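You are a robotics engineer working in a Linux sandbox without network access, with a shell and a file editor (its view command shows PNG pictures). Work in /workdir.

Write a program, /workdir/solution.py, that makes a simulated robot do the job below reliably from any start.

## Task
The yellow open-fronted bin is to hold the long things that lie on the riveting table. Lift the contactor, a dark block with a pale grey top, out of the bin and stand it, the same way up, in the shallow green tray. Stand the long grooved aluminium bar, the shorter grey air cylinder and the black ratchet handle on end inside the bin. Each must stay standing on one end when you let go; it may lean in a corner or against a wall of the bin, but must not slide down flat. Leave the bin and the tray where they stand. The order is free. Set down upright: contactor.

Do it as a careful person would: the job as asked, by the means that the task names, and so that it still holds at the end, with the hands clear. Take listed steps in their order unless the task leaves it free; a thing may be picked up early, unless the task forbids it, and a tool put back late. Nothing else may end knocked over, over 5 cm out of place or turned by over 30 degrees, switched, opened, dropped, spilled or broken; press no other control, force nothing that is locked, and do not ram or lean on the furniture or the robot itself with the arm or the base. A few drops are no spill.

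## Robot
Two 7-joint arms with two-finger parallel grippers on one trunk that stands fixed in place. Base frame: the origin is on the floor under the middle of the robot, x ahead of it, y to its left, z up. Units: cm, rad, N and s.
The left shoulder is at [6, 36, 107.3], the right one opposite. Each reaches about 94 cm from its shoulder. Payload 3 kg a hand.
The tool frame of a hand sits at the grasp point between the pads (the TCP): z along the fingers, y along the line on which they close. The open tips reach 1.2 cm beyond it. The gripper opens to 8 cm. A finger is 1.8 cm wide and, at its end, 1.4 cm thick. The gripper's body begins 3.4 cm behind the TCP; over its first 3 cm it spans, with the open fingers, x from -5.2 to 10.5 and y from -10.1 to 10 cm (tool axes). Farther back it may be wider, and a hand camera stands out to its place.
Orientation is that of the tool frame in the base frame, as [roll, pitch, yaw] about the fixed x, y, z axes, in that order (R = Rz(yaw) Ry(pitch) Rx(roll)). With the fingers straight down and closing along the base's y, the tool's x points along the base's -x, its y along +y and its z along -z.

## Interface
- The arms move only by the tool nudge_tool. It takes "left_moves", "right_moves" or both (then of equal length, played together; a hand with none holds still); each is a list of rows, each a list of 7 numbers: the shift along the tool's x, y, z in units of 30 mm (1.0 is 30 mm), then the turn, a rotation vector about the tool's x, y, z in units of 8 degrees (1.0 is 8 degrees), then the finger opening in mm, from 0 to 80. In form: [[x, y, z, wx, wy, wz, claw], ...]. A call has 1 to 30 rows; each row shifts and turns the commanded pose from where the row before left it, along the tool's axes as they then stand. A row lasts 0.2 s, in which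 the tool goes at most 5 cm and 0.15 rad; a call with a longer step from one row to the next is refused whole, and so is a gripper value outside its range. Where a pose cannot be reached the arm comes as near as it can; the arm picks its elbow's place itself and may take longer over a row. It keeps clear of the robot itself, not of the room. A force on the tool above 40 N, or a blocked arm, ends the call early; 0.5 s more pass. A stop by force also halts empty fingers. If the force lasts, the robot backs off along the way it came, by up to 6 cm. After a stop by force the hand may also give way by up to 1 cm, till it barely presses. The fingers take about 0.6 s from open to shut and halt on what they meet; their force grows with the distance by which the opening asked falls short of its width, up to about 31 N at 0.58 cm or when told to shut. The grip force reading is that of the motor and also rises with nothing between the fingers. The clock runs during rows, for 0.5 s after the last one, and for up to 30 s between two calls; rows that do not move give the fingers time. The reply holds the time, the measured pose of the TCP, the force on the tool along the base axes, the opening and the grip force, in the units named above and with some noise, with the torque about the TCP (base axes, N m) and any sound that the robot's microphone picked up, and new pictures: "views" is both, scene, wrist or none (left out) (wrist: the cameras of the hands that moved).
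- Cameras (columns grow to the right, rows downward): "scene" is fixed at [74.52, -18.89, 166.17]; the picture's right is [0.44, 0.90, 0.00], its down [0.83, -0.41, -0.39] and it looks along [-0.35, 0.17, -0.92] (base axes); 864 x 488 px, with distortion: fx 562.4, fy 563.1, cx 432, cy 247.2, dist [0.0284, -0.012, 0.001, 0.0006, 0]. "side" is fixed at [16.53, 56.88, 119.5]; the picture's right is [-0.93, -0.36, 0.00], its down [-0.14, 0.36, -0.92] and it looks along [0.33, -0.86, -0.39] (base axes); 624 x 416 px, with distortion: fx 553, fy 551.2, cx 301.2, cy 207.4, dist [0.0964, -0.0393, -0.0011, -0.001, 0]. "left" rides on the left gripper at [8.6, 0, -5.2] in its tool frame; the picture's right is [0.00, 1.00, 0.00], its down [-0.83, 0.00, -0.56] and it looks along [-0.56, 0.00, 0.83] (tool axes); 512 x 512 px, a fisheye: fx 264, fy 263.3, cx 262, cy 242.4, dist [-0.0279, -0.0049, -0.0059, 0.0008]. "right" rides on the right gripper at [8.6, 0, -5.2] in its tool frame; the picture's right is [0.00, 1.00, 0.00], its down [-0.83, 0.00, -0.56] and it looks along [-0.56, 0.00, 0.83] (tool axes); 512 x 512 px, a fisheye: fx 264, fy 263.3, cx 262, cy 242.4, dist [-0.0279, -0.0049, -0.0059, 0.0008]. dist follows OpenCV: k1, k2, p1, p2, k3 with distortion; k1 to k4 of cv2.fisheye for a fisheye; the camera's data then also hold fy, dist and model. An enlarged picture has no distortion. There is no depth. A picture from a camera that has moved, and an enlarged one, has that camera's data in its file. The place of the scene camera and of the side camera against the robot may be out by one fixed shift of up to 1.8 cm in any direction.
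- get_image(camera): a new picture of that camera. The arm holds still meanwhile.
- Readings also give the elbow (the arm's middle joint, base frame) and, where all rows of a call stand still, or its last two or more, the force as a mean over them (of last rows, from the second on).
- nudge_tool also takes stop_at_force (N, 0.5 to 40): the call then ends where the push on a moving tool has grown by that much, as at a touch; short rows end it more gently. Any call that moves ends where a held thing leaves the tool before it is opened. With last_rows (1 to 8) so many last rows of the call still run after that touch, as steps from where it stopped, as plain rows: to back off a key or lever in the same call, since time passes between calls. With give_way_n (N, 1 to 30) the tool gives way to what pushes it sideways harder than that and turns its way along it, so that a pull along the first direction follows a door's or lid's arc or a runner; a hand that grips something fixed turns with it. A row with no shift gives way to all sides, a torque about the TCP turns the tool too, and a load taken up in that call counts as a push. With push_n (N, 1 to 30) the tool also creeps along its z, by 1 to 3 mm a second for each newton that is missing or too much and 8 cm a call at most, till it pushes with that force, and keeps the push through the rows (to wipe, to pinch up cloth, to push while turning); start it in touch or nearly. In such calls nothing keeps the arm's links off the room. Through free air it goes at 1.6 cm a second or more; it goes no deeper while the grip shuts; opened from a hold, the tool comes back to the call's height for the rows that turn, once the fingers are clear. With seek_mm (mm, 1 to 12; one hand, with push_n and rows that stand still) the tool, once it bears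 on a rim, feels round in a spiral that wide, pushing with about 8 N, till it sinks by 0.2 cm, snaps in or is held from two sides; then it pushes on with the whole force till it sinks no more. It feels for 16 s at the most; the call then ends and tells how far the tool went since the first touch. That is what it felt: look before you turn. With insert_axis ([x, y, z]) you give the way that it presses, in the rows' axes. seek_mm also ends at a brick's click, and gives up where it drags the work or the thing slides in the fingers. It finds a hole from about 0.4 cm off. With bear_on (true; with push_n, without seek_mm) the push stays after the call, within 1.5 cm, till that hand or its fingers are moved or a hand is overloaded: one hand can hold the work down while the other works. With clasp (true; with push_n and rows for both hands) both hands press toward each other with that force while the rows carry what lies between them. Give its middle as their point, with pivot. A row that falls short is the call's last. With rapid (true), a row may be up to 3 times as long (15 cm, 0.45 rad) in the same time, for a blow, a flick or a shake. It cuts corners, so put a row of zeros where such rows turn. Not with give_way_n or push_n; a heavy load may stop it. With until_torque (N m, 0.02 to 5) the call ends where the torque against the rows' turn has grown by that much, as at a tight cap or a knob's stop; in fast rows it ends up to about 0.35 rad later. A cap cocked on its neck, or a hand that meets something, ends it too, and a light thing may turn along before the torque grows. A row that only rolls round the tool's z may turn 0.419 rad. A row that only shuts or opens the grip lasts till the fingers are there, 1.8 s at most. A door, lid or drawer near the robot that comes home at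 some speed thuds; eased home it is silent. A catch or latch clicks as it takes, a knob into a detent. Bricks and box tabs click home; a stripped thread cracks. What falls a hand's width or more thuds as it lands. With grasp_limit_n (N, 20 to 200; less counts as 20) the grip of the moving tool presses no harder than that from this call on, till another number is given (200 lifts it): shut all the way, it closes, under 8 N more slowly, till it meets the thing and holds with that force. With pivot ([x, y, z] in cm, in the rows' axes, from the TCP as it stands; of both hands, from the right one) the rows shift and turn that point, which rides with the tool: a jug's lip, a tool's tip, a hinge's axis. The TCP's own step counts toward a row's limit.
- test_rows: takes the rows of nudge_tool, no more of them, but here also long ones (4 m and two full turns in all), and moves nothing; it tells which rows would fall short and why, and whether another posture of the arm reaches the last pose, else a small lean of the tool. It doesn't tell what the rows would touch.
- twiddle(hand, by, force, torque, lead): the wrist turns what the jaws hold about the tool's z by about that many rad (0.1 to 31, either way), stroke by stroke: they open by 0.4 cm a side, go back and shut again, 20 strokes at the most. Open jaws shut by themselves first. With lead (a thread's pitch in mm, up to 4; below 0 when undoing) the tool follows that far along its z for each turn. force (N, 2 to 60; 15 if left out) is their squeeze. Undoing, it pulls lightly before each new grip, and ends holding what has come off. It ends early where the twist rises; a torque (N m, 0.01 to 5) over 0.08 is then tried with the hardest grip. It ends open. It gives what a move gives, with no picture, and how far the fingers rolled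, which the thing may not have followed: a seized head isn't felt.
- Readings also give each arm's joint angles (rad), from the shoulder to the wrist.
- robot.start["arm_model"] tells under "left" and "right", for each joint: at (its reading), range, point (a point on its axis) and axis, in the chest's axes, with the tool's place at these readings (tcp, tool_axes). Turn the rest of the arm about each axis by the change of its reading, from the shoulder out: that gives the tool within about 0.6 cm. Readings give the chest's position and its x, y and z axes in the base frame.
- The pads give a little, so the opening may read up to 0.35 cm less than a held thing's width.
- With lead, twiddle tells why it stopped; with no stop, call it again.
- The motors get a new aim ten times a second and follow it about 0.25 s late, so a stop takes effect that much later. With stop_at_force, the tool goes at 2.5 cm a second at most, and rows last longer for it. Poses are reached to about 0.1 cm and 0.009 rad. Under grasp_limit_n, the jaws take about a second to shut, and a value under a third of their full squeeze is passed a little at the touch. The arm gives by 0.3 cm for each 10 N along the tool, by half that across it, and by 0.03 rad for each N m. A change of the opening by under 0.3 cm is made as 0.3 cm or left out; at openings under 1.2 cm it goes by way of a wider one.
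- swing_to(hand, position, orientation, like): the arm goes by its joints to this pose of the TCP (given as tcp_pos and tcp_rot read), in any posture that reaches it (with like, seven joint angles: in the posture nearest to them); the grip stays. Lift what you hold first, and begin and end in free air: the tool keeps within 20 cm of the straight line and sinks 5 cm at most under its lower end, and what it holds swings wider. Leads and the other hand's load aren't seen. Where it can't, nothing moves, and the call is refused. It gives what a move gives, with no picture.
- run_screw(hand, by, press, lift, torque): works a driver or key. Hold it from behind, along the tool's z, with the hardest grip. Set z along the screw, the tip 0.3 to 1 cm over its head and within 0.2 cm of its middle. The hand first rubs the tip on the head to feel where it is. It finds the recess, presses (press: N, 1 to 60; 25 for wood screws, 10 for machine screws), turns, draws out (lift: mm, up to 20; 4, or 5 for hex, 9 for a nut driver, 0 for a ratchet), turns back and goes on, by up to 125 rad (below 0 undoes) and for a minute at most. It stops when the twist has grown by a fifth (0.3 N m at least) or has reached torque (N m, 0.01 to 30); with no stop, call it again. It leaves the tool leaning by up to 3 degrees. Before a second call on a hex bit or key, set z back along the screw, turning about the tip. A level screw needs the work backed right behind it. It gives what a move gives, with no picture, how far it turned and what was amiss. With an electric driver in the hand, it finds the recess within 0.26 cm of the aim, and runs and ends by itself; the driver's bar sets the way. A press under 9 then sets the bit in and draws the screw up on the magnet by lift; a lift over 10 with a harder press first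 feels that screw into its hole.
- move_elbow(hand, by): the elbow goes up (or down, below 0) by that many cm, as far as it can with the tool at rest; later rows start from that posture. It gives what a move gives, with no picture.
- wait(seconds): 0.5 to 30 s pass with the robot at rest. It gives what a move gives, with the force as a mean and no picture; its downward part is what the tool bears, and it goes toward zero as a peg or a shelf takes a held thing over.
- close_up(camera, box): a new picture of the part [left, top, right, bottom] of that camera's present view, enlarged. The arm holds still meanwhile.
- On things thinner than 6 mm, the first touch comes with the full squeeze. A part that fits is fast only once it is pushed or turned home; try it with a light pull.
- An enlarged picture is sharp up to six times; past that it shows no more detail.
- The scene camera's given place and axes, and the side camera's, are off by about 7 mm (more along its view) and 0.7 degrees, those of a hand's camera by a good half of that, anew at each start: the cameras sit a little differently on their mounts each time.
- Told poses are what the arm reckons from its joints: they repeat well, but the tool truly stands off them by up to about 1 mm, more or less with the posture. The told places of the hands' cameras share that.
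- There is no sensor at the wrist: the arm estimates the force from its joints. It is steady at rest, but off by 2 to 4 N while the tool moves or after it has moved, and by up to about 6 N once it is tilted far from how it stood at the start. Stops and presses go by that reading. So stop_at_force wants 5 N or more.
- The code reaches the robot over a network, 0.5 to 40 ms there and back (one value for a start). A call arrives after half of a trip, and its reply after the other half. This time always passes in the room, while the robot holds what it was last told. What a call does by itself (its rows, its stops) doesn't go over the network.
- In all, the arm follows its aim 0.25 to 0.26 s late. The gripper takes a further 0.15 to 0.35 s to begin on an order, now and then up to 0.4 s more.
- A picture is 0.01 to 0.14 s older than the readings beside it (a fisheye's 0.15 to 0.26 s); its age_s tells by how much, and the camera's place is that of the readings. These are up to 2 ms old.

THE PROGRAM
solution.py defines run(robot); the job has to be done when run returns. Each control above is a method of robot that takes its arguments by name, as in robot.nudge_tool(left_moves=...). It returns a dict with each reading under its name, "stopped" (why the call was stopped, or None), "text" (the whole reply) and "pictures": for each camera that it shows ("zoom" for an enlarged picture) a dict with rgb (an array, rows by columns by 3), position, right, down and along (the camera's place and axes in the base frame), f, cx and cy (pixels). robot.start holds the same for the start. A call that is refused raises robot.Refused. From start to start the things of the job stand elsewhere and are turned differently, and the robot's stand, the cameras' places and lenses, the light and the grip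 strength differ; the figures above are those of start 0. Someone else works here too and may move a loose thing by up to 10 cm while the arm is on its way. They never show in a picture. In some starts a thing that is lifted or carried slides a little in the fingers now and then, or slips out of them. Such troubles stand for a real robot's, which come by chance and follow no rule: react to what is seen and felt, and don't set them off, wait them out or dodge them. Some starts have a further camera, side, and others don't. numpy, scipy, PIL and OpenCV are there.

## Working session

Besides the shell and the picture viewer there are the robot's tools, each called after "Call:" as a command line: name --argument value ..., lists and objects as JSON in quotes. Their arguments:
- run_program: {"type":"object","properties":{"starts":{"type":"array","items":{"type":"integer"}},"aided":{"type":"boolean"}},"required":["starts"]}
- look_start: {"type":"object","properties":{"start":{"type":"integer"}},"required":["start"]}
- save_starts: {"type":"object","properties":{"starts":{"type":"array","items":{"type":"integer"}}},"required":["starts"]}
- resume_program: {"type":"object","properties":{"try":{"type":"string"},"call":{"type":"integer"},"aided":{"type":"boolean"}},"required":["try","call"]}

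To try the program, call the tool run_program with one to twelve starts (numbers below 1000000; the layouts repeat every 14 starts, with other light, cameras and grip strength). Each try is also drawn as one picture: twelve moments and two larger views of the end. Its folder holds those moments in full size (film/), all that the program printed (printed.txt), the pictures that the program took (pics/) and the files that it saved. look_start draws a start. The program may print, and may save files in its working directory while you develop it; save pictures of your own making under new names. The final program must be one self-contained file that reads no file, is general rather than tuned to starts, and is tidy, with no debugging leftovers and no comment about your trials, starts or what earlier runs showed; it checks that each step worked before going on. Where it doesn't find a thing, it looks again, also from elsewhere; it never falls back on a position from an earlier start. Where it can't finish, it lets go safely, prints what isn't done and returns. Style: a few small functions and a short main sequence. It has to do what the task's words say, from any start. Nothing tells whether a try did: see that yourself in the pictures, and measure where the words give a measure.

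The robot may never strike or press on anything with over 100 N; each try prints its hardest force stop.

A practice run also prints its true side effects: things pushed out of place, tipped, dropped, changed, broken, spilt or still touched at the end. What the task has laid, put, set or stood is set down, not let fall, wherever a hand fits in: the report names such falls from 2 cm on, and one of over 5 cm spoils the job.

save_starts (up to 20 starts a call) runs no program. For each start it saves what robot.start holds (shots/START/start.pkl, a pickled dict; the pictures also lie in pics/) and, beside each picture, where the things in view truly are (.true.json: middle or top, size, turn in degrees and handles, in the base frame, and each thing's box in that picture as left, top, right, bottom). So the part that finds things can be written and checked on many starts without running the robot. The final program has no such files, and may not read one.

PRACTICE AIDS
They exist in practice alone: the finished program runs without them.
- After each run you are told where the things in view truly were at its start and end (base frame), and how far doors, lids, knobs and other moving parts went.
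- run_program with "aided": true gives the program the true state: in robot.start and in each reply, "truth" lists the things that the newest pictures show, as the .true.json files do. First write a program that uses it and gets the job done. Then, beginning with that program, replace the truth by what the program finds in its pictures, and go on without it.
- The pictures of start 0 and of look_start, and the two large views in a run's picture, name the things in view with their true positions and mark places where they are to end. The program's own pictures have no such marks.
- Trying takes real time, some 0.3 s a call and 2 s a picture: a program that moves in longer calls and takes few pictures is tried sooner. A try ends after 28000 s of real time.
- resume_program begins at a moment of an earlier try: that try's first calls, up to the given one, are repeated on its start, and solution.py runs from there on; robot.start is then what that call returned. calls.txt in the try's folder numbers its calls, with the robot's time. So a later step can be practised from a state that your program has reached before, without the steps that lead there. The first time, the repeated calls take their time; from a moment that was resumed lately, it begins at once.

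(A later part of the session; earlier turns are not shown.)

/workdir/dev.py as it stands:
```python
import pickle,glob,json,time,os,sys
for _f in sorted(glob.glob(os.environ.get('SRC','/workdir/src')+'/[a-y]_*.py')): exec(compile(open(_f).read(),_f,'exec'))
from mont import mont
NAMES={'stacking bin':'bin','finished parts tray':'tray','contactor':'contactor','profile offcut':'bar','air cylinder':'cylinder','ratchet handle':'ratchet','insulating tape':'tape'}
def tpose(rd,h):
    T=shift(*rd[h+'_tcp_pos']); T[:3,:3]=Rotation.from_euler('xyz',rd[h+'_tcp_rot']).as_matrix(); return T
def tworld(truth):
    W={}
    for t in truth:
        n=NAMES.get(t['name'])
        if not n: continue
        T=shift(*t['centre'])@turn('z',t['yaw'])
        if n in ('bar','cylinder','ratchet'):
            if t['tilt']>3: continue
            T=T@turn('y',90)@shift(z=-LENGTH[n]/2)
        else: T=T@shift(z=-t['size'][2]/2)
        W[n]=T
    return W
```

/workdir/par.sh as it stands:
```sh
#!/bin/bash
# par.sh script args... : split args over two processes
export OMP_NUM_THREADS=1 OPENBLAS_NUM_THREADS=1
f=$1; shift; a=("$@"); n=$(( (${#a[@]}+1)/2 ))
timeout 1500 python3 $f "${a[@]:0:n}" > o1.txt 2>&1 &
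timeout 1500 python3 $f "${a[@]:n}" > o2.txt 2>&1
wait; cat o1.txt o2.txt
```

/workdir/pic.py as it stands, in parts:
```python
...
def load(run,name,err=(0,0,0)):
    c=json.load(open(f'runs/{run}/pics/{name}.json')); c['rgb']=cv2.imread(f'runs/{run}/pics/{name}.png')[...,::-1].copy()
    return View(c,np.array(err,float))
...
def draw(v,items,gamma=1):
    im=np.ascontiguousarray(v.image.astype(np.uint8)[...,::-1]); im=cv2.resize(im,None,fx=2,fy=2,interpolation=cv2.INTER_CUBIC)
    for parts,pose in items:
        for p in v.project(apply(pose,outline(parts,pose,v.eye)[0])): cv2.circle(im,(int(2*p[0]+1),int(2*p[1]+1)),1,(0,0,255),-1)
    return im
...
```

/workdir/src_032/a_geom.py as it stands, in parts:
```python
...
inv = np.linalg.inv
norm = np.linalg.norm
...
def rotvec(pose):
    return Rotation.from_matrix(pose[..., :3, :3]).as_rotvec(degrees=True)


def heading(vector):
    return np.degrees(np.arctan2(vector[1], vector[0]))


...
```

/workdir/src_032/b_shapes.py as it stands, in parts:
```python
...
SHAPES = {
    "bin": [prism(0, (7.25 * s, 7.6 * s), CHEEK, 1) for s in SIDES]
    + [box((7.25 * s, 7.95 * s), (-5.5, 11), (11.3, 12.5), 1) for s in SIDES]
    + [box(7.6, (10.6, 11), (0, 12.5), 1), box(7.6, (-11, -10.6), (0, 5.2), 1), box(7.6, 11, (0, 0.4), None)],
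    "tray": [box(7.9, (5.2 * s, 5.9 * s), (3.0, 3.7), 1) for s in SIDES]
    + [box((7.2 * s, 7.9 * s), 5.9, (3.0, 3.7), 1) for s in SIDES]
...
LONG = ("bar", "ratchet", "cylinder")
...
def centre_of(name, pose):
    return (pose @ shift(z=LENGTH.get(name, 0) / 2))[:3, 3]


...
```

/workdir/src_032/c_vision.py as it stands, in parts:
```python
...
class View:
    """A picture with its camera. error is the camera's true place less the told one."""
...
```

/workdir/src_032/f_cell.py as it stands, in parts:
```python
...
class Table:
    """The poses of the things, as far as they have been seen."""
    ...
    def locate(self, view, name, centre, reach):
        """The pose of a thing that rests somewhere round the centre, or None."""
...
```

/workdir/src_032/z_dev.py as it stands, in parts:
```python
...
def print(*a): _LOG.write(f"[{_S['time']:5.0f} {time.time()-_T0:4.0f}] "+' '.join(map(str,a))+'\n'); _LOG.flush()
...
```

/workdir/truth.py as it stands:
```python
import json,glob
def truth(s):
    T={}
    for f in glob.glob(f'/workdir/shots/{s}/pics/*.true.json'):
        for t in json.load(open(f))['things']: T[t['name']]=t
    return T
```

Call:
run_program --starts '[136,137,138,139,140,141,142,143,144,145,146,147]' --aided false

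```text
start 136: the program ran to its end; ended at 411 s after 163 calls; force stops 0; side effects: none; picture: runs/032_start136/film.png
truly, at the start (base frame, cm): contactor middle [73.5, 5.7, 79.0], turned -135.0 degrees; done tray top [61.1, -21.4, 75.3], turned -158.0 degrees; air cylinder middle [48.1, -17.4, 76.3], turned 33.0 degrees; profile offcut middle [77.7, 27.4, 76.5], turned 139.0 degrees; ratchet handle middle [52.8, -4.5, 76.1], turned 47.0 degrees; finished parts tray middle [61.1, -21.4, 76.8], turned -158.0 degrees; spin riveter air valve middle [71.2, -39.1, 81.1], turned to 0.0 degrees (shut 0.0, open 90.0); stacking bin middle [75.0, 4.2, 81.2], turned -135.0 degrees; spin riveter peening head middle [96.9, -46.0, 98.9], slid to 0.0 (shut 0.0, open 6.0)
truly, at the end (base frame, cm): contactor middle [61.3, -21.6, 78.9], turned 172.0 degrees; done tray top [61.1, -21.4, 75.3], turned -158.0 degrees; air cylinder middle [70.9, 8.1, 81.4], turned -136.0 degrees; bin top [75.0, 4.2, 75.4], turned -135.0 degrees; profile offcut middle [81.0, 2.5, 84.3], turned 46.0 degrees; ratchet handle middle [76.4, 5.1, 83.2], turned 47.0 degrees
truly, parts that move: spin riveter air valve turns from 0 (shut) to 90 (open) degrees: 0 at the start, 0 to 0 on the way, 0 at the end; spin riveter peening head slides from 0 (shut) to 60 (open) mm: 0 at the start, 0 to 0 on the way, 0 at the end; spin riveter loading slide slides from 0 (shut) to 140 (open) mm: 0 at the start, 0 to 0 on the way, 0 at the end

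start 137: the program ran to its end; ended at 548 s after 179 calls; force stops 0; side effects: none; picture: runs/032_start137/film.png
truly, at the start (base frame, cm): contactor middle [63.6, -4.2, 79.0], turned -135.0 degrees; done tray top [55.8, -32.0, 75.3], turned 43.0 degrees; air cylinder middle [35.6, -24.2, 76.3], turned -45.0 degrees; bin top [65.1, -5.6, 75.4], turned -135.0 degrees; profile offcut middle [46.5, -5.3, 76.5], turned 150.0 degrees; ratchet handle middle [36.9, -14.3, 76.1], turned 109.0 degrees; finished parts tray middle [55.8, -32.0, 76.8], turned 43.0 degrees; spin riveter air valve middle [64.1, -46.2, 81.1], turned to 0.0 degrees (shut 0.0, open 90.0); stacking bin middle [65.1, -5.6, 81.2], turned -135.0 degrees; insulating tape middle [77.1, 6.4, 75.9], turned -135.0 degrees
truly, at the end (base frame, cm): contactor middle [56.1, -32.1, 78.9], turned -47.0 degrees; done tray top [55.8, -32.0, 75.3], turned 43.0 degrees; air cylinder middle [61.3, -1.5, 81.4], turned -135.0 degrees; bin top [65.1, -5.6, 75.4], turned -135.0 degrees; profile offcut middle [66.8, -11.6, 84.3], turned -140.0 degrees; ratchet handle middle [67.3, -4.6, 83.2], turned -142.0 degrees; spin riveter air valve middle [64.1, -46.2, 81.1], turned to 0.0 degrees (shut 0.0, open 90.0); finished parts tray middle [55.8, -32.0, 76.8], turned 43.0 degrees
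truly, parts that move: spin riveter air valve turns from 0 (shut) to 90 (open) degrees: 0 at the start, 0 to 0 on the way, 0 at the end; spin riveter loading slide slides from 0 (shut) to 140 (open) mm: 0 at the start, 0 to 0 on the way, 0 at the end; spin riveter peening head slides from 0 (shut) to 60 (open) mm: 0 at the start, 0 to 0 on the way, 0 at the end
Starting the step again: the bar slipped out
Starting the step again: the bar has to be taken another way
Starting the step again: the bar slipped out

start 138: the program ran to its end; ended at 499 s after 200 calls; force stops 0; side effects: none; picture: runs/032_start138/film.png
truly, at the start (base frame, cm): contactor middle [72.5, 11.8, 79.0], turned -135.0 degrees; done tray top [54.9, -23.0, 75.3], turned 26.0 degrees; air cylinder middle [34.5, -6.1, 76.3], turned 143.0 degrees; profile offcut middle [56.7, 16.7, 76.5], turned -130.0 degrees; ratchet handle middle [44.4, 2.2, 76.1], turned 157.0 degrees; finished parts tray middle [54.9, -23.0, 76.8], turned 26.0 degrees; spin riveter air valve middle [60.6, -42.7, 81.1], turned to 0.0 degrees (shut 0.0, open 90.0); spin riveter peening head middle [86.3, -49.5, 98.9], slid to 0.0 (shut 0.0, open 6.0); stacking bin middle [74.0, 10.3, 81.2], turned -135.0 degrees; insulating tape middle [86.0, 22.4, 75.9], turned -135.0 degrees; spin riveter loading slide middle [85.1, -50.6, 79.7], slid to 0.0 (shut 0.0, open 14.0)
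truly, at the end (base frame, cm): contactor middle [55.1, -23.3, 78.9], turned 146.0 degrees; done tray top [54.9, -23.0, 75.3], turned 26.0 degrees; air cylinder middle [69.6, 14.3, 81.4], turned -131.0 degrees; bin top [74.0, 10.3, 75.4], turned -135.0 degrees; profile offcut middle [80.3, 8.7, 84.3], turned 51.0 degrees; ratchet handle middle [75.2, 11.7, 83.2], turned 52.0 degrees; spin riveter air valve middle [60.6, -42.7, 81.1], turned to 0.0 degrees (shut 0.0, open 90.0)
truly, parts that move: spin riveter air valve turns from 0 (shut) to 90 (open) degrees: 0 at the start, 0 to 0 on the way, 0 at the end; spin riveter peening head slides from 0 (shut) to 60 (open) mm: 0 at the start, 0 to 0 on the way, 0 at the end; spin riveter loading slide slides from 0 (shut) to 140 (open) mm: 0 at the start, 0 to 0 on the way, 0 at the end
Starting the step again: the ratchet has to be taken another way
Starting the step again: the ratchet has to be taken another way
Starting the step again: the ratchet could not be set down in its place

start 139: the program ran to its end; ended at 378 s after 172 calls; force stops 0; side effects: none; picture: runs/032_start139/film.png
truly, at the start (base frame, cm): contactor middle [71.8, 14.0, 79.0], turned -90.0 degrees; done tray top [80.6, -7.1, 75.3], turned 93.0 degrees; air cylinder middle [51.8, -3.9, 76.3], turned -51.0 degrees; bin top [73.8, 14.0, 75.4], turned -90.0 degrees; profile offcut middle [51.9, 18.9, 76.5], turned -73.0 degrees; ratchet handle middle [59.0, -20.9, 76.1], turned -46.0 degrees; finished parts tray middle [80.6, -7.1, 76.8], turned 93.0 degrees; insulating tape middle [73.8, 31.0, 75.9], turned -90.0 degrees; stacking bin middle [73.8, 14.0, 81.2], turned -90.0 degrees; spin riveter air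 valve middle [98.0, -27.4, 81.1], turned to 0.0 degrees (shut 0.0, open 90.0)
truly, at the end (base frame, cm): contactor middle [80.5, -6.8, 78.9], turned -27.0 degrees; done tray top [80.6, -7.1, 75.3], turned 93.0 degrees; air cylinder middle [67.8, 13.8, 81.4], turned -90.0 degrees; bin top [73.8, 14.0, 75.4], turned -90.0 degrees; profile offcut middle [79.1, 10.5, 84.3], turned 82.0 degrees; ratchet handle middle [73.7, 12.1, 83.2], turned -98.0 degrees
truly, parts that move: spin riveter air valve turns from 0 (shut) to 90 (open) degrees: 0 at the start, 0 to 0 on the way, 0 at the end; spin riveter loading slide slides from 0 (shut) to 140 (open) mm: 0 at the start, 0 to 0 on the way, 0 at the end; spin riveter peening head slides from 0 (shut) to 60 (open) mm: 0 at the start, 0 to 0 on the way, 0 at the end
Starting the step again: the contactor could not be set down in its place

start 140: the program ran to its end; ended at 288 s after 133 calls; force stops 0; side effects: none; picture: runs/032_start140/film.png
truly, at the start (base frame, cm): contactor middle [68.4, 0.5, 79.0], turned -135.0 degrees; done tray top [57.3, -26.3, 75.3], turned -63.0 degrees; air cylinder middle [37.8, -17.1, 76.3], turned 151.0 degrees; bin top [69.8, -0.9, 75.4], turned -135.0 degrees; profile offcut middle [56.0, 10.0, 76.5], turned -135.0 degrees; ratchet handle middle [41.1, -10.7, 76.1], turned -49.0 degrees; finished parts tray middle [57.3, -26.3, 76.8], turned -63.0 degrees; spin riveter air valve middle [64.1, -46.2, 81.1], turned to 0.0 degrees (shut 0.0, open 90.0); stacking bin middle [69.8, -0.9, 81.2], turned -135.0 degrees; spin riveter peening head middle [89.8, -53.0, 98.9], slid to 0.0 (shut 0.0, open 6.0); insulating tape middle [81.8, 11.1, 75.9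], turned -135.0 degrees
truly, at the end (base frame, cm): contactor middle [57.8, -26.2, 78.9], turned 147.0 degrees; done tray top [57.3, -26.3, 75.3], turned -63.0 degrees; air cylinder middle [65.8, 3.2, 81.4], turned -135.0 degrees; bin top [69.8, -0.9, 75.4], turned -135.0 degrees; profile offcut middle [71.5, -7.1, 84.3], turned -139.0 degrees; ratchet handle middle [68.8, -2.2, 83.2], turned -139.0 degrees; spin riveter air valve middle [64.1, -46.2, 81.1], turned to 0.0 degrees (shut 0.0, open 90.0)
truly, parts that move: spin riveter air valve turns from 0 (shut) to 90 (open) degrees: 0 at the start, 0 to 0 on the way, 0 at the end; spin riveter peening head slides from 0 (shut) to 60 (open) mm: 0 at the start, 0 to 0 on the way, 0 at the end; spin riveter loading slide slides from 0 (shut) to 140 (open) mm: 0 at the start, 0 to 0 on the way, 0 at the end

start 141: the program ran to its end; ended at 313 s after 139 calls; force stops 0; side effects: none; picture: runs/032_start141/film.png
truly, at the start (base frame, cm): contactor middle [75.0, 14.2, 79.0], turned -135.0 degrees; done tray top [62.1, -10.6, 75.3], turned -143.0 degrees; air cylinder middle [38.1, -6.3, 76.3], turned -115.0 degrees; profile offcut middle [60.6, 22.3, 76.5], turned -125.0 degrees; ratchet handle middle [50.5, 2.1, 76.1], turned -47.0 degrees; finished parts tray middle [62.1, -10.6, 76.8], turned -143.0 degrees; spin riveter air valve middle [64.1, -39.1, 81.1], turned to 0.0 degrees (shut 0.0, open 90.0); stacking bin middle [76.4, 12.8, 81.2], turned -135.0 degrees; spin riveter peening head middle [89.8, -45.9, 98.9], slid to 0.0 (shut 0.0, open 6.0); insulating tape middle [88.5, 24.8, 75.9], turned -135.0 degrees
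truly, at the end (base frame, cm): contactor middle [61.9, -10.9, 78.9], turned -142.0 degrees; done tray top [62.1, -10.6, 75.3], turned -143.0 degrees; air cylinder middle [72.1, 16.9, 81.4], turned -135.0 degrees; bin top [76.4, 12.8, 75.4], turned -135.0 degrees; profile offcut middle [77.8, 6.8, 84.3], turned -143.0 degrees; ratchet handle middle [75.2, 11.6, 83.2], turned -143.0 degrees; spin riveter air valve middle [64.1, -39.1, 81.1], turned to 0.0 degrees (shut 0.0, open 90.0)
truly, parts that move: spin riveter air valve turns from 0 (shut) to 90 (open) degrees: 0 at the start, 0 to 0 on the way, 0 at the end; spin riveter peening head slides from 0 (shut) to 60 (open) mm: 0 at the start, 0 to 0 on the way, 0 at the end
Starting the step again: the cylinder has to be taken another way

start 142: the program ran to its end; ended at 333 s after 138 calls; force stops 0; side effects: none; picture: runs/032_start142/film.png
truly, at the start (base frame, cm): contactor middle [66.3, 10.0, 79.0], turned -135.0 degrees; done tray top [60.5, -15.1, 75.3], turned 34.0 degrees; air cylinder middle [41.8, -18.9, 76.3], turned 117.0 degrees; bin top [67.7, 8.6, 75.4], turned -135.0 degrees; profile offcut middle [54.0, 19.6, 76.5], turned -135.0 degrees; ratchet handle middle [36.6, -0.6, 76.1], turned 32.0 degrees; stacking bin middle [67.7, 8.6, 81.2], turned -135.0 degrees; spin riveter air valve middle [60.6, -42.7, 81.1], turned to 0.0 degrees (shut 0.0, open 90.0); finished parts tray middle [60.5, -15.1, 76.8], turned 34.0 degrees; insulating tape middle [79.8, 20.6, 75.9], turned -135.0 degrees
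truly, at the end (base frame, cm): contactor middle [61.0, -14.8, 78.9], turned 153.0 degrees; done tray top [60.5, -15.1, 75.3], turned 34.0 degrees; air cylinder middle [63.7, 12.9, 81.4], turned -135.0 degrees; bin top [67.7, 8.6, 75.4], turned -135.0 degrees; profile offcut middle [69.6, 2.4, 84.3], turned -140.0 degrees; ratchet handle middle [66.8, 7.4, 83.2], turned -140.0 degrees; spin riveter air valve middle [60.6, -42.7, 81.1], turned to 0.0 degrees (shut 0.0, open 90.0)
truly, parts that move: spin riveter air valve turns from 0 (shut) to 90 (open) degrees: 0 at the start, 0 to 0 on the way, 0 at the end; spin riveter loading slide slides from 0 (shut) to 140 (open) mm: 0 at the start, 0 to 0 on the way, 0 at the end; spin riveter peening head slides from 0 (shut) to 60 (open) mm: 0 at the start, 0 to 0 on the way, 0 at the end
Starting the step again: the contactor has to be taken another way
Starting the step again: the cylinder is not where it was

start 143: the program ran to its end; ended at 311 s after 132 calls; force stops 0; side effects: none; picture: runs/032_start143/film.png
truly, at the start (base frame, cm): contactor middle [56.1, 11.8, 79.0], turned -45.0 degrees; done tray top [76.4, 6.4, 75.3], turned -140.0 degrees; air cylinder middle [78.1, -17.8, 76.3], turned 44.0 degrees; bin top [57.5, 13.2, 75.4], turned -45.0 degrees; profile offcut middle [43.4, 4.4, 76.5], turned 146.0 degrees; ratchet handle middle [67.6, -11.8, 76.1], turned -127.0 degrees; stacking bin middle [57.5, 13.2, 81.2], turned -45.0 degrees; insulating tape middle [45.5, 25.2, 75.9], turned -45.0 degrees; finished parts tray middle [76.4, 6.4, 76.8], turned -140.0 degrees
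truly, at the end (base frame, cm): contactor middle [76.7, 6.4, 78.9], turned -80.0 degrees; done tray top [76.4, 6.4, 75.3], turned -140.0 degrees; air cylinder middle [53.7, 8.8, 81.4], turned -44.0 degrees; bin top [57.5, 13.2, 75.4], turned -45.0 degrees; profile offcut middle [59.2, 19.1, 84.3], turned 142.0 degrees; ratchet handle middle [56.5, 14.4, 83.2], turned 142.0 degrees; insulating tape middle [45.5, 25.2, 75.9], turned -45.0 degrees
truly, parts that move: spin riveter air valve turns from 0 (shut) to 90 (open) degrees: 0 at the start, 0 to 0 on the way, 0 at the end; spin riveter loading slide slides from 0 (shut) to 140 (open) mm: 0 at the start, 0 to 0 on the way, 0 at the end; spin riveter peening head slides from 0 (shut) to 60 (open) mm: 0 at the start, 0 to 0 on the way, 0 at the end

start 144: the program ran to its end; ended at 619 s after 239 calls; force stops 0; side effects: none; picture: runs/032_start144/film.png
truly, at the start (base frame, cm): contactor middle [74.3, 13.5, 79.0], turned -135.0 degrees; done tray top [61.2, -13.9, 75.3], turned -115.0 degrees; air cylinder middle [40.8, -9.0, 76.3], turned 130.0 degrees; profile offcut middle [59.5, 8.3, 76.5], turned 130.0 degrees; ratchet handle middle [47.4, 5.7, 76.1], turned 0.0 degrees; finished parts tray middle [61.2, -13.9, 76.8], turned -115.0 degrees; spin riveter air valve middle [64.1, -39.1, 81.1], turned to 0.0 degrees (shut 0.0, open 90.0); stacking bin middle [75.7, 12.1, 81.2], turned -135.0 degrees; spin riveter peening head middle [89.8, -46.0, 98.9], slid to 0.0 (shut 0.0, open 6.0)
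truly, at the end (base frame, cm): contactor middle [61.2, -14.0, 78.9], turned -175.0 degrees; done tray top [61.2, -13.9, 75.3], turned -115.0 degrees; air cylinder middle [71.7, 15.8, 81.4], turned -134.0 degrees; bin top [75.7, 12.1, 75.4], turned -135.0 degrees; profile offcut middle [77.3, 6.3, 84.3], turned -137.0 degrees; ratchet handle middle [74.7, 10.2, 83.2], turned -137.0 degrees; spin riveter air valve middle [64.1, -39.1, 81.1], turned to 0.0 degrees (shut 0.0, open 90.0)
truly, parts that move: spin riveter air valve turns from 0 (shut) to 90 (open) degrees: 0 at the start, 0 to 0 on the way, 0 at the end; spin riveter peening head slides from 0 (shut) to 60 (open) mm: 0 at the start, 0 to 0 on the way, 0 at the end; spin riveter loading slide slides from 0 (shut) to 140 (open) mm: 0 at the start, 0 to 0 on the way, 0 at the end
Starting the step again: the ratchet slipped out
Starting the step again: the cylinder slipped out
Starting the step again: the cylinder slipped out

start 145: the program ran to its end; ended at 263 s after 119 calls; force stops 0; side effects: none; picture: runs/032_start145/film.png
truly, at the start (base frame, cm): contactor middle [70.8, 10.0, 79.0], turned -135.0 degrees; done tray top [68.6, -13.0, 75.3], turned -136.0 degrees; air cylinder middle [40.5, -19.1, 76.3], turned 145.0 degrees; profile offcut middle [53.4, 16.5, 76.5], turned -137.0 degrees; ratchet handle middle [49.6, -1.9, 76.1], turned -96.0 degrees; finished parts tray middle [68.6, -13.0, 76.8], turned -136.0 degrees; spin riveter air valve middle [60.6, -42.7, 81.1], turned to 0.0 degrees (shut 0.0, open 90.0); stacking bin middle [72.2, 8.6, 81.2], turned -135.0 degrees; spin riveter peening head middle [86.3, -49.5, 98.9], slid to 0.0 (shut 0.0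, open 6.0); insulating tape middle [84.2, 20.6, 75.9], turned -135.0 degrees; spin riveter loading slide middle [85.1, -50.6, 79.7], slid to 0.0 (shut 0.0, open 14.0)
truly, at the end (base frame, cm): contactor middle [67.1, -15.6, 78.9], turned 135.0 degrees; done tray top [68.6, -13.0, 75.3], turned -136.0 degrees; air cylinder middle [68.0, 12.5, 81.4], turned -135.0 degrees; bin top [72.2, 8.6, 75.4], turned -135.0 degrees; profile offcut middle [78.3, 6.6, 84.3], turned 59.0 degrees; ratchet handle middle [71.0, 7.1, 83.2], turned 60.0 degrees; spin riveter air valve middle [60.6, -42.7, 81.1], turned to 0.0 degrees (shut 0.0, open 90.0)
truly, parts that move: spin riveter air valve turns from 0 (shut) to 90 (open) degrees: 0 at the start, 0 to 0 on the way, 0 at the end; spin riveter peening head slides from 0 (shut) to 60 (open) mm: 0 at the start, 0 to 0 on the way, 0 at the end; spin riveter loading slide slides from 0 (shut) to 140 (open) mm: 0 at the start, 0 to 0 on the way, 0 at the end

start 146: the program ran to its end; ended at 229 s after 109 calls; force stops 0; side effects: none; picture: runs/032_start146/film.png
truly, at the start (base frame, cm): contactor middle [69.1, 8.3, 79.0], turned -135.0 degrees; done tray top [57.1, -20.8, 75.3], turned 40.0 degrees; air cylinder middle [32.5, -9.0, 76.3], turned -110.0 degrees; profile offcut middle [63.4, 24.9, 76.5], turned -154.0 degrees; ratchet handle middle [46.4, 1.4, 76.1], turned -163.0 degrees; finished parts tray middle [57.1, -20.8, 76.8], turned 40.0 degrees; spin riveter air valve middle [64.1, -39.1, 81.1], turned to 0.0 degrees (shut 0.0, open 90.0); stacking bin middle [70.5, 6.9, 81.2], turned -135.0 degrees; insulating tape middle [82.5, 18.9, 75.9], turned -135.0 degrees
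truly, at the end (base frame, cm): contactor middle [57.2, -20.7, 78.9], turned 160.0 degrees; done tray top [57.1, -20.8, 75.3], turned 40.0 degrees; air cylinder middle [66.7, 11.0, 81.4], turned -135.0 degrees; bin top [70.5, 6.9, 75.4], turned -135.0 degrees; profile offcut middle [76.8, 5.3, 84.3], turned -128.0 degrees; ratchet handle middle [69.5, 5.7, 83.2], turned 52.0 degrees; spin riveter air valve middle [64.1, -39.1, 81.1], turned to 0.0 degrees (shut 0.0, open 90.0)
truly, parts that move: spin riveter air valve turns from 0 (shut) to 90 (open) degrees: 0 at the start, 0 to 0 on the way, 0 at the end; spin riveter loading slide slides from 0 (shut) to 140 (open) mm: 0 at the start, 0 to 0 on the way, 0 at the end; spin riveter peening head slides from 0 (shut) to 60 (open) mm: 0 at the start, 0 to 0 on the way, 0 at the end

start 147: the program ran to its end; ended at 142 s after 33 calls; force stops 0; side effects: none; picture: runs/032_start147/film.png
truly, at the start (base frame, cm): contactor middle [67.1, 6.3, 79.0], turned -135.0 degrees; done tray top [53.7, -16.4, 75.3], turned 47.0 degrees; air cylinder middle [31.0, -8.3, 76.3], turned 115.0 degrees; bin top [68.5, 4.9, 75.4], turned -135.0 degrees; profile offcut middle [50.9, 13.4, 76.5], turned -122.0 degrees; ratchet handle middle [41.0, -0.5, 76.1], turned 111.0 degrees; finished parts tray middle [53.7, -16.4, 76.8], turned 47.0 degrees; spin riveter air valve middle [64.1, -39.1, 81.1], turned to 0.0 degrees (shut 0.0, open 90.0); stacking bin middle [68.5, 4.9, 81.2], turned -135.0 degrees; insulating tape middle [80.5, 16.9, 75.9], turned -135.0 degrees; spin riveter peening head middle [89.8, -45.9, 98.9], slid to 0.0 (shut 0.0, open 6.0)
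truly, at the end (base frame, cm): contactor middle [67.1, 6.3, 79.0], turned -135.0 degrees; done tray top [53.7, -16.4, 75.3], turned 47.0 degrees; air cylinder middle [31.0, -8.3, 76.3], turned 115.0 degrees; bin top [68.5, 4.9, 75.4], turned -135.0 degrees; profile offcut middle [50.9, 13.4, 76.5], turned -122.0 degrees; ratchet handle middle [41.0, -0.5, 76.1], turned 111.0 degrees; spin riveter air valve middle [64.1, -39.1, 81.1], turned to 0.0 degrees (shut 0.0, open 90.0)
truly, parts that move: spin riveter air valve turns from 0 (shut) to 90 (open) degrees: 0 at the start, 0 to 0 on the way, 0 at the end; spin riveter peening head slides from 0 (shut) to 60 (open) mm: 0 at the start, 0 to 0 on the way, 0 at the end
Not done: the contactor is not seen standing in its place
Not done: the bar is not seen standing in its place
Not done: the ratchet is not seen standing in its place
Not done: the cylinder is not seen standing in its place
```

```bash
cd /workdir && cmp solution.py cand_032.py && echo same; cat runs/032_start147/calls.txt | tr '\n' ';'; ls runs/032_start147/pics | grep png | tr '\n' ' '
```

```text
same
1 2.3 s swing_to;2 4.2 s swing_to;3 4.3 s get_image;4 26.1 s swing_to;5 26.2 s get_image;6 36.0 s swing_to;7 38.0 s swing_to;8 40.6 s swing_to;9 40.6 s get_image;10 48.6 s get_image;11 57.1 s swing_to;12 57.2 s get_image;13 66.7 s swing_to;14 66.7 s get_image;15 73.1 s swing_to;16 73.2 s get_image;17 76.1 s swing_to;18 76.1 s get_image;19 79.9 s swing_to;20 79.9 s get_image;21 89.2 s swing_to;22 89.3 s get_image;23 98.6 s swing_to;24 100.4 s swing_to;25 103.0 s swing_to;26 103.0 s get_image;27 110.0 s get_image;28 119.5 s swing_to;29 119.5 s get_image;30 128.8 s swing_to;31 128.8 s get_image;32 139.5 s swing_to;33 142.1 s swing_to;000_left.png 000_right.png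 000_scene.png 000_side.png 003_scene.png 006_right.png 011_right.png 012_right.png 016_right.png 019_right.png 022_right.png 024_right.png 027_scene.png 030_right.png 035_right.png 036_right.png 040_right.png 043_right.png 
```

View /workdir/runs/032_start147/film.png

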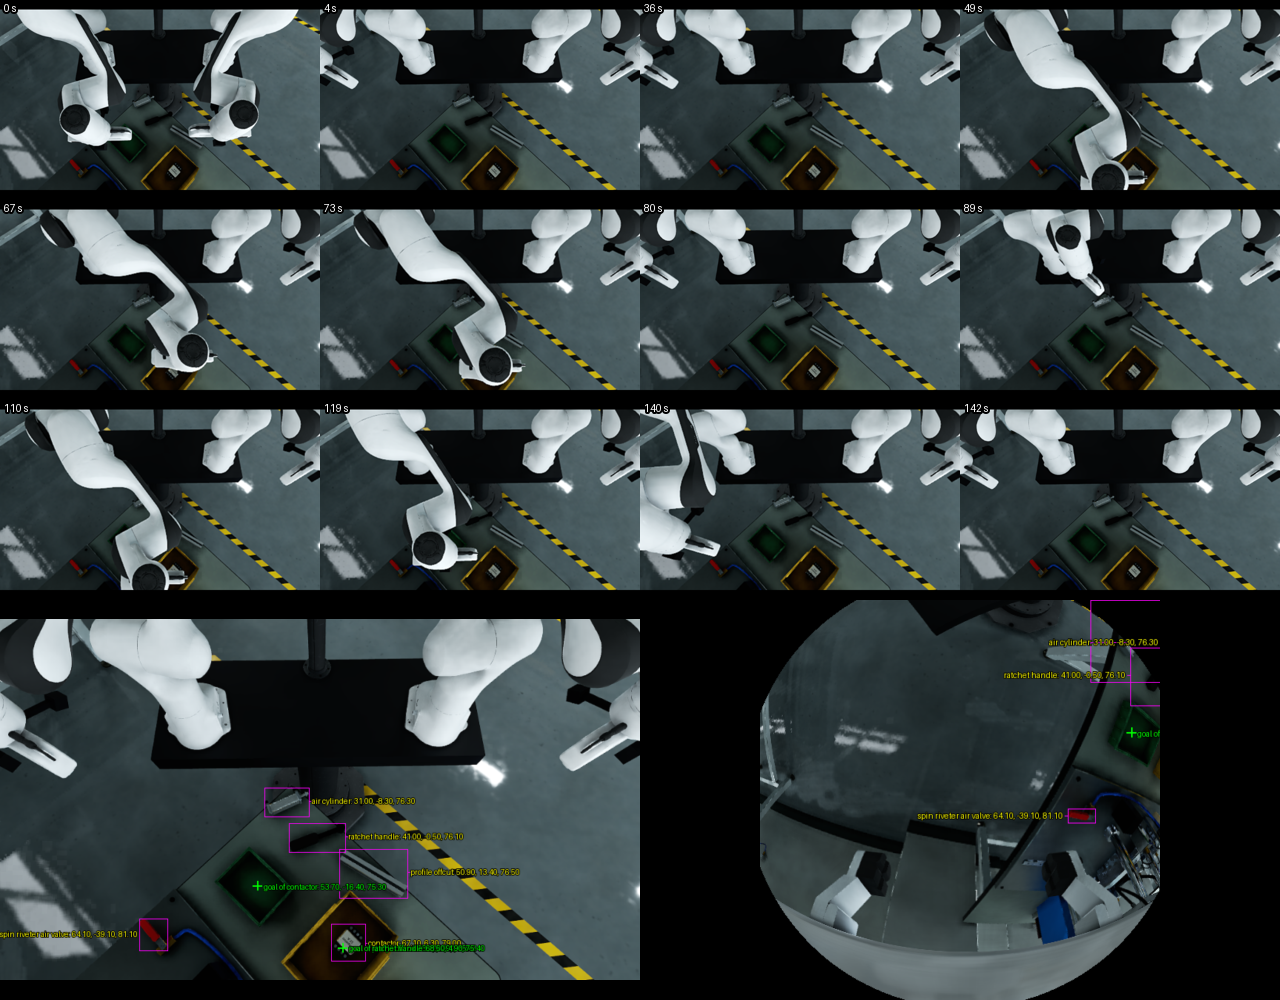

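Call:
save_starts --starts '[147,138,139]'

```text
shots/147: start.pkl, pics/000_scene.true.json, pics/000_right.true.json, pics/000_left.true.json, pics/000_side.true.json
shots/138: start.pkl, pics/000_scene.true.json, pics/000_right.true.json, pics/000_left.true.json, pics/000_side.true.json
shots/139: start.pkl, pics/000_scene.true.json, pics/000_right.true.json, pics/000_left.true.json, pics/000_side.true.json
```

```bash
cd /workdir && cat > p19.py <<'E'
from pic import *
from truth import truth
W=tworld(truth(147).values())
v=load('032_start147','003_scene'); t=Table(None,[])
F=[]; f0=View.fit
def fit(s,*a,**k):
    r=f0(s,*a,**k); F.append(r); return r
View.fit=fit
for n in SHAPES:
    F.clear(); p=t.locate(v,n,(58,0),42)
    print(n,p is not None,[(round(float(s),2),centre_of(n,q)[:2].round(1).tolist(),round(heading(q[:3,0]))) for s,q in sorted(F,key=lambda f:-f[0])[:5]],'true',centre_of(n,W[n]).round(1) if n in W else None)
    if p is not None: t.things[n]=p
im=draw(v,[(SHAPES[n],p) for n,p in t.things.items()]); cv2.imwrite('m.png',im[400:,400:1400])
E
python3 p19.py
```

```text
bin True [(0.76, [70.3, 2.9], 45), (0.76, [69.2, 3.2], -135), (0.52, [67.8, 5.3], -136), (0.5, [69.9, 7.1], 135), (0.46, [57.4, -18.4], 137)] true [68.5  4.9 75. ]
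tray True [(1.28, [54.8, -17.7], -133), (1.28, [54.8, -17.7], 47), (0.58, [53.5, -16.6], 47), (0.58, [53.5, -16.6], -133), (0.56, [54.6, -14.9], 137)] true [ 53.7 -16.4  75. ]
tape False [(0.45, [74.7, -25.9], 131), (0.45, [74.7, -25.9], 101), (0.45, [74.7, -25.9], 161), (0.45, [74.7, -25.9], 71), (0.45, [74.7, -25.9], -169)] true [80.5 16.9 75. ]
contactor True [(1.22, [67.9, 4.8], 45), (1.22, [67.9, 4.8], -135), (0.41, [68.1, 5.5], 136), (0.41, [68.1, 5.5], -44)] true [67.1  6.3 79. ]
bar False [(0.64, [70.6, -24.4], 45)] true [50.9 13.4 76.5]
cylinder True [(0.89, [32.3, -9.8], 115), (0.73, [32.4, -9.8], -94), (0.71, [32.3, -9.8], -155), (0.56, [33.5, -12.2], 86), (0.46, [31.7, -10.0], -163)] true [31.  -8.3 76.3]
ratchet False [(0.54, [60.0, -31.5], -41), (0.47, [60.1, -31.2], -130)] true [41.  -0.5 76.1]
```

View /workdir/m.png

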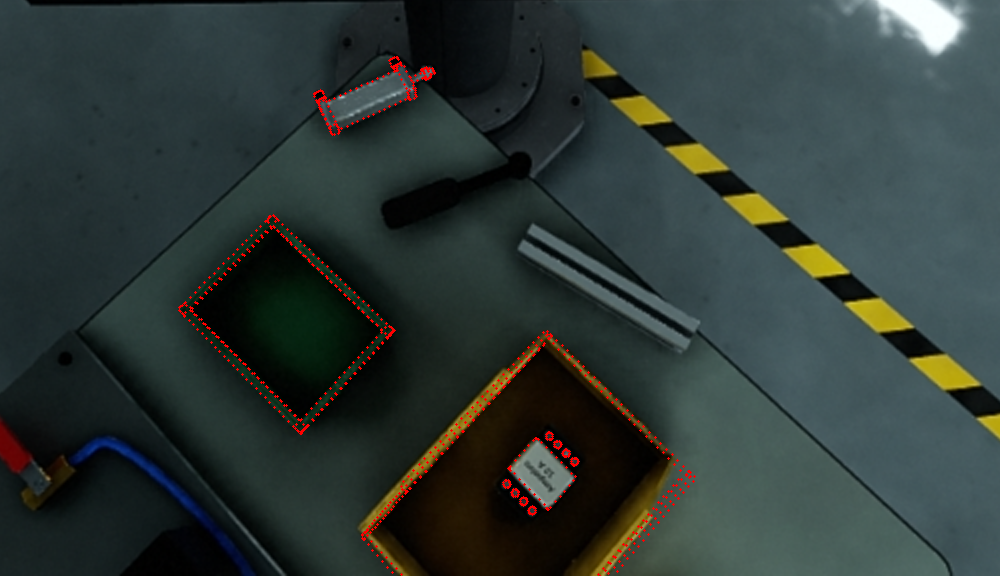

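```bash
cd /workdir && cat truth.py; cat > p20.py <<'E'
from pic import *
from truth import truth
# first scene picture of each run: best right and best wrong score of each thing
F=[]; f0=View.fit
def fit(s,*a,**k):
    r=f0(s,*a,**k); F.append(r); return r
View.fit=fit
for run in sys.argv[1:]:
    s=int(run.split('start')[1]); W=tworld(truth(s%14).values())
    name=sorted(f for f in glob.glob(f'runs/{run}/pics/*_scene.png') if '/000_' not in f)[0].split('/')[-1][:-4]
    v=load(run,name); t=Table(None,[]); o=[]
    for n in SHAPES:
        F.clear(); p=t.locate(v,n,(58,0),42)
        if p is not None: t.things[n]=p
        if n not in W: continue
        def good(q):
            a=abs(rotvec(inv(W[n])@q)[2]) if n not in LONG else np.degrees(np.arccos(np.clip(q[:3,2]@W[n][:3,2],-1,1)))
            if n in('tray','contactor','bar','cylinder','ratchet'): a=min(a,180-a)
            return norm((centre_of(n,q)-centre_of(n,W[n]))[:2])<4 and (a<12 or n=='tape')
        g=max([s for s,q in F if good(q)],default=0); b=max([s for s,q in F if not good(q)],default=0)
        flag='' if p is not None and good(p) else ' MISS' if p is None else ' WRONG'
        o.append(f'{n[:3]} {g:.2f}/{b:.2f}{flag}')
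    print(run[4:],' | '.join(o),flush=True)
E
time ./par.sh p20.py $(ls runs | grep -E "^(024|025|026|032)_")
```

```text
import json,glob
def truth(s):
    T={}
    for f in glob.glob(f'/workdir/shots/{s}/pics/*.true.json'):
        for t in json.load(open(f))['things']: T[t['name']]=t
    return T
start100 bin 0.88/0.54 | tra 1.13/0.52 | tap 0.95/0.00 | con 1.00/0.65 | bar 0.83/0.00 | cyl 0.80/0.00 | rat 1.43/0.00
start101 bin 0.99/0.81 | tra 1.03/0.00 | tap 1.11/0.00 | con 1.09/0.42 | bar 1.23/0.00 | cyl 0.82/0.00 | rat 1.31/0.36
start102 bin 1.00/0.69 | tra 1.21/0.61 | tap 0.79/0.00 MISS | con 1.12/0.46 | bar 1.47/0.29 | cyl 0.89/0.07 | rat 1.42/0.00
start103 bin 1.01/0.87 | tra 1.10/0.51 | tap 0.00/0.00 MISS | con 1.22/0.43 | bar 1.40/0.00 | cyl 0.78/0.00 | rat 1.44/0.75
start104 bin 0.96/0.76 | tra 1.29/0.64 | tap 1.03/0.00 | con 1.13/0.48 | bar 1.01/0.73 | cyl 0.96/0.34 | rat 1.43/0.00
start105 bin 0.98/0.64 | tra 1.20/0.53 | tap 1.24/0.00 | con 1.07/0.41 | bar 1.39/0.76 | cyl 0.88/0.53 | rat 1.45/0.00
start106 bin 0.98/0.65 | tra 1.25/0.00 | con 1.27/0.47 | bar 1.55/1.08 | cyl 1.03/0.19 | rat 0.69/0.65
start107 bin 1.01/0.85 | tra 1.17/0.57 | tap 1.20/0.00 | con 1.16/0.43 | bar 1.38/0.00 | cyl 0.85/0.39 | rat 1.55/0.63
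start108 bin 1.06/0.97 | tra 1.21/0.00 | tap 1.29/0.00 | con 1.24/0.49 | bar 1.18/0.00 | cyl 0.83/0.52 | rat 1.49/0.69
start109 bin 0.98/0.68 | tra 1.15/0.45 | con 1.00/0.47 | bar 1.31/0.00 | cyl 0.76/0.00 | rat 1.07/0.60
start110 bin 1.04/0.68 | tra 1.16/0.58 | tap 0.88/0.00 MISS | con 1.07/0.44 | bar 1.58/1.05 | cyl 0.89/0.00 | rat 1.58/0.70
start111 bin 1.08/0.60 | tra 1.22/0.63 | tap 1.29/0.00 | con 1.27/0.40 | bar 0.00/0.45 MISS | cyl 0.91/0.55 | rat 1.52/0.70
start112 bin 0.94/0.80 | tra 0.91/0.54 | tap 1.17/0.00 | con 0.95/0.57 | bar 1.37/0.27 | cyl 0.83/0.00 | rat 1.24/0.00
start113 bin 0.89/0.54 | tra 1.09/0.28 | tap 1.26/0.00 | con 1.24/0.45 | bar 1.65/0.69 | cyl 0.89/0.22 | rat 1.66/0.00
start114 bin 0.93/0.61 | tra 0.94/0.00 | tap 1.01/0.00 | con 0.98/0.67 | bar 1.26/0.00 | cyl 0.89/0.34 | rat 1.53/0.86
start115 bin 1.01/0.70 | tra 1.24/0.00 | tap 1.31/0.00 | con 1.16/0.66 | bar 1.37/0.92 | cyl 0.88/0.00 | rat 1.41/0.27
start116 bin 0.79/0.75 | tra 1.21/0.00 | tap 0.94/0.00 | con 1.14/0.76 | bar 1.58/0.00 | cyl 0.94/0.29 | rat 1.38/0.80
start117 bin 1.04/0.90 | tra 1.08/0.56 | tap 0.00/0.00 MISS | con 1.16/0.00 | bar 1.24/0.00 | cyl 0.75/0.21 | rat 1.35/0.68
start118 bin 1.00/0.63 | tra 0.85/0.59 | tap 1.12/0.00 | con 0.97/0.46 | bar 1.39/0.42 | cyl 0.82/0.26 | rat 1.26/0.62
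start119 bin 0.99/0.76 | tra 1.17/0.00 | tap 0.00/0.00 MISS | con 1.17/0.54 | bar 1.20/0.00 | cyl 0.85/0.38 | rat 1.33/0.00
start120 bin 1.04/0.63 | tra 0.99/0.00 | con 1.05/0.50 | bar 1.58/0.45 | cyl 0.79/0.26 | rat 0.92/0.00
start121 bin 0.95/0.70 | tra 1.18/0.58 | tap 1.18/0.00 | con 1.22/0.60 | bar 1.21/0.82 | cyl 0.94/0.00 | rat 1.54/0.00
start122 bin 0.94/0.81 | tra 1.26/0.69 | tap 0.97/0.00 | con 1.22/0.68 | bar 0.99/0.00 | cyl 0.86/0.00 | rat 1.30/0.62
start123 bin 0.79/0.77 | tra 1.38/0.00 | con 1.25/0.72 | bar 1.45/0.55 | cyl 0.79/0.56 | rat 1.03/0.59
start124 bin 1.07/0.91 | tra 1.05/0.00 | tap 0.00/0.00 MISS | con 1.17/0.40 | bar 1.40/0.00 | cyl 0.84/0.00 | rat 1.50/0.39
start125 bin 0.97/0.67 | tra 1.20/0.00 | tap 1.34/0.00 | con 1.14/0.43 | bar 1.04/0.00 | cyl 0.84/0.09 | rat 1.27/0.00
start126 bin 0.86/0.45 | tra 1.16/0.00 | tap 1.30/0.00 | con 1.11/0.42 | bar 1.41/0.00 | cyl 0.93/0.36 | rat 1.47/0.55
start127 bin 0.93/0.73 | tra 1.05/0.55 | tap 1.22/0.00 | con 1.06/0.53 | bar 1.59/0.49 | cyl 0.80/0.26 | rat 1.38/0.69
start128 bin 0.85/0.47 | tra 1.23/0.55 | tap 1.34/0.00 | con 1.15/0.46 | bar 1.37/0.55 | cyl 0.89/0.53 | rat 1.38/0.00
start129 bin 1.01/0.70 | tra 1.35/0.44 | tap 1.32/0.00 | con 1.10/0.36 | bar 1.02/0.00 | cyl 0.72/0.60 | rat 1.40/0.00
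start130 bin 1.03/0.57 | tra 1.00/0.51 | tap 1.06/0.00 | con 1.20/0.58 | bar 1.18/0.57 | cyl 0.88/0.51 | rat 1.30/0.00
start131 bin 0.99/0.49 | tra 1.14/0.63 | tap 0.97/0.00 | con 1.15/0.61 | bar 1.48/0.43 | cyl 1.05/0.36 | rat 1.22/0.60
start132 bin 0.98/0.73 | tra 1.10/0.00 | tap 1.35/0.00 | con 1.23/0.58 | bar 1.59/0.00 | cyl 0.96/0.19 | rat 1.52/0.00
start133 bin 1.06/0.77 | tra 1.21/0.52 | tap 0.00/0.00 MISS | con 1.23/0.68 | bar 1.10/0.65 | cyl 0.89/0.30 | rat 1.21/0.54
start134 bin 1.05/0.64 | tra 1.16/0.00 | con 1.11/0.60 | bar 1.58/0.62 | cyl 0.86/0.38 | rat 0.97/0.00
start135 bin 0.96/0.69 | tra 1.27/0.58 | tap 1.32/0.00 | con 1.21/0.44 | bar 1.56/0.00 | cyl 0.91/0.00 | rat 1.29/0.61
start136 bin 1.06/0.73 | tra 1.01/0.39 | tap 1.27/0.00 | con 1.03/0.43 | bar 1.49/0.00 | cyl 0.74/0.37 | rat 1.31/0.67
start137 bin 1.01/0.75 | tra 1.32/0.00 | con 1.20/0.53 | bar 1.36/0.45 | cyl 0.74/0.00 | rat 1.11/0.58
start138 bin 1.07/0.73 | tra 1.09/0.61 | tap 0.00/0.00 MISS | con 1.02/0.56 | bar 1.25/0.37 | cyl 0.83/0.38 | rat 1.36/0.00
start139 bin 0.91/0.61 | tra 1.22/0.35 | tap 0.00/0.00 MISS | con 1.19/0.49 | bar 1.24/0.48 | cyl 0.88/0.32 | rat 1.07/0.63
start140 bin 1.00/0.58 | tra 0.86/0.49 | tap 1.19/0.00 | con 0.75/0.56 | bar 1.20/0.51 | cyl 0.70/0.28 | rat 1.35/0.00
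start141 bin 0.96/0.63 | tra 1.08/0.52 | tap 1.15/0.00 | con 1.01/0.43 | bar 1.47/0.14 | cyl 0.84/0.12 | rat 1.49/0.00
start142 bin 1.05/0.84 | tra 1.15/0.00 | tap 0.00/0.10 MISS | con 1.32/0.63 | bar 1.14/0.00 | cyl 0.82/0.32 | rat 1.40/0.80
start143 bin 1.03/0.96 | tra 1.11/0.00 | tap 1.14/0.00 | con 1.12/0.67 | bar 1.30/0.00 | cyl 0.96/0.00 | rat 1.34/0.32
start144 bin 0.97/0.83 | tra 1.06/0.50 | tap 0.87/0.00 MISS | con 1.01/0.52 | bar 1.44/0.64 | cyl 0.84/0.35 | rat 1.47/0.00
start145 bin 1.17/0.86 | tra 0.96/0.61 | tap 0.00/0.00 MISS | con 1.13/0.54 | bar 1.58/0.53 | cyl 0.89/0.00 | rat 1.49/0.00
start146 bin 0.90/0.69 | tra 1.16/0.53 | tap 1.34/0.00 | con 1.11/0.52 | bar 1.51/0.34 | cyl 0.84/0.00 | rat 1.48/0.64
start147 bin 0.76/0.76 WRONG | tra 1.28/0.56 | tap 0.00/0.45 MISS | con 1.22/0.41 | bar 0.00/0.64 MISS | cyl 0.89/0.56 | rat 0.00/0.54 MISS
real	8m49.206s
user	17m15.215s
sys	0m1.370s
```

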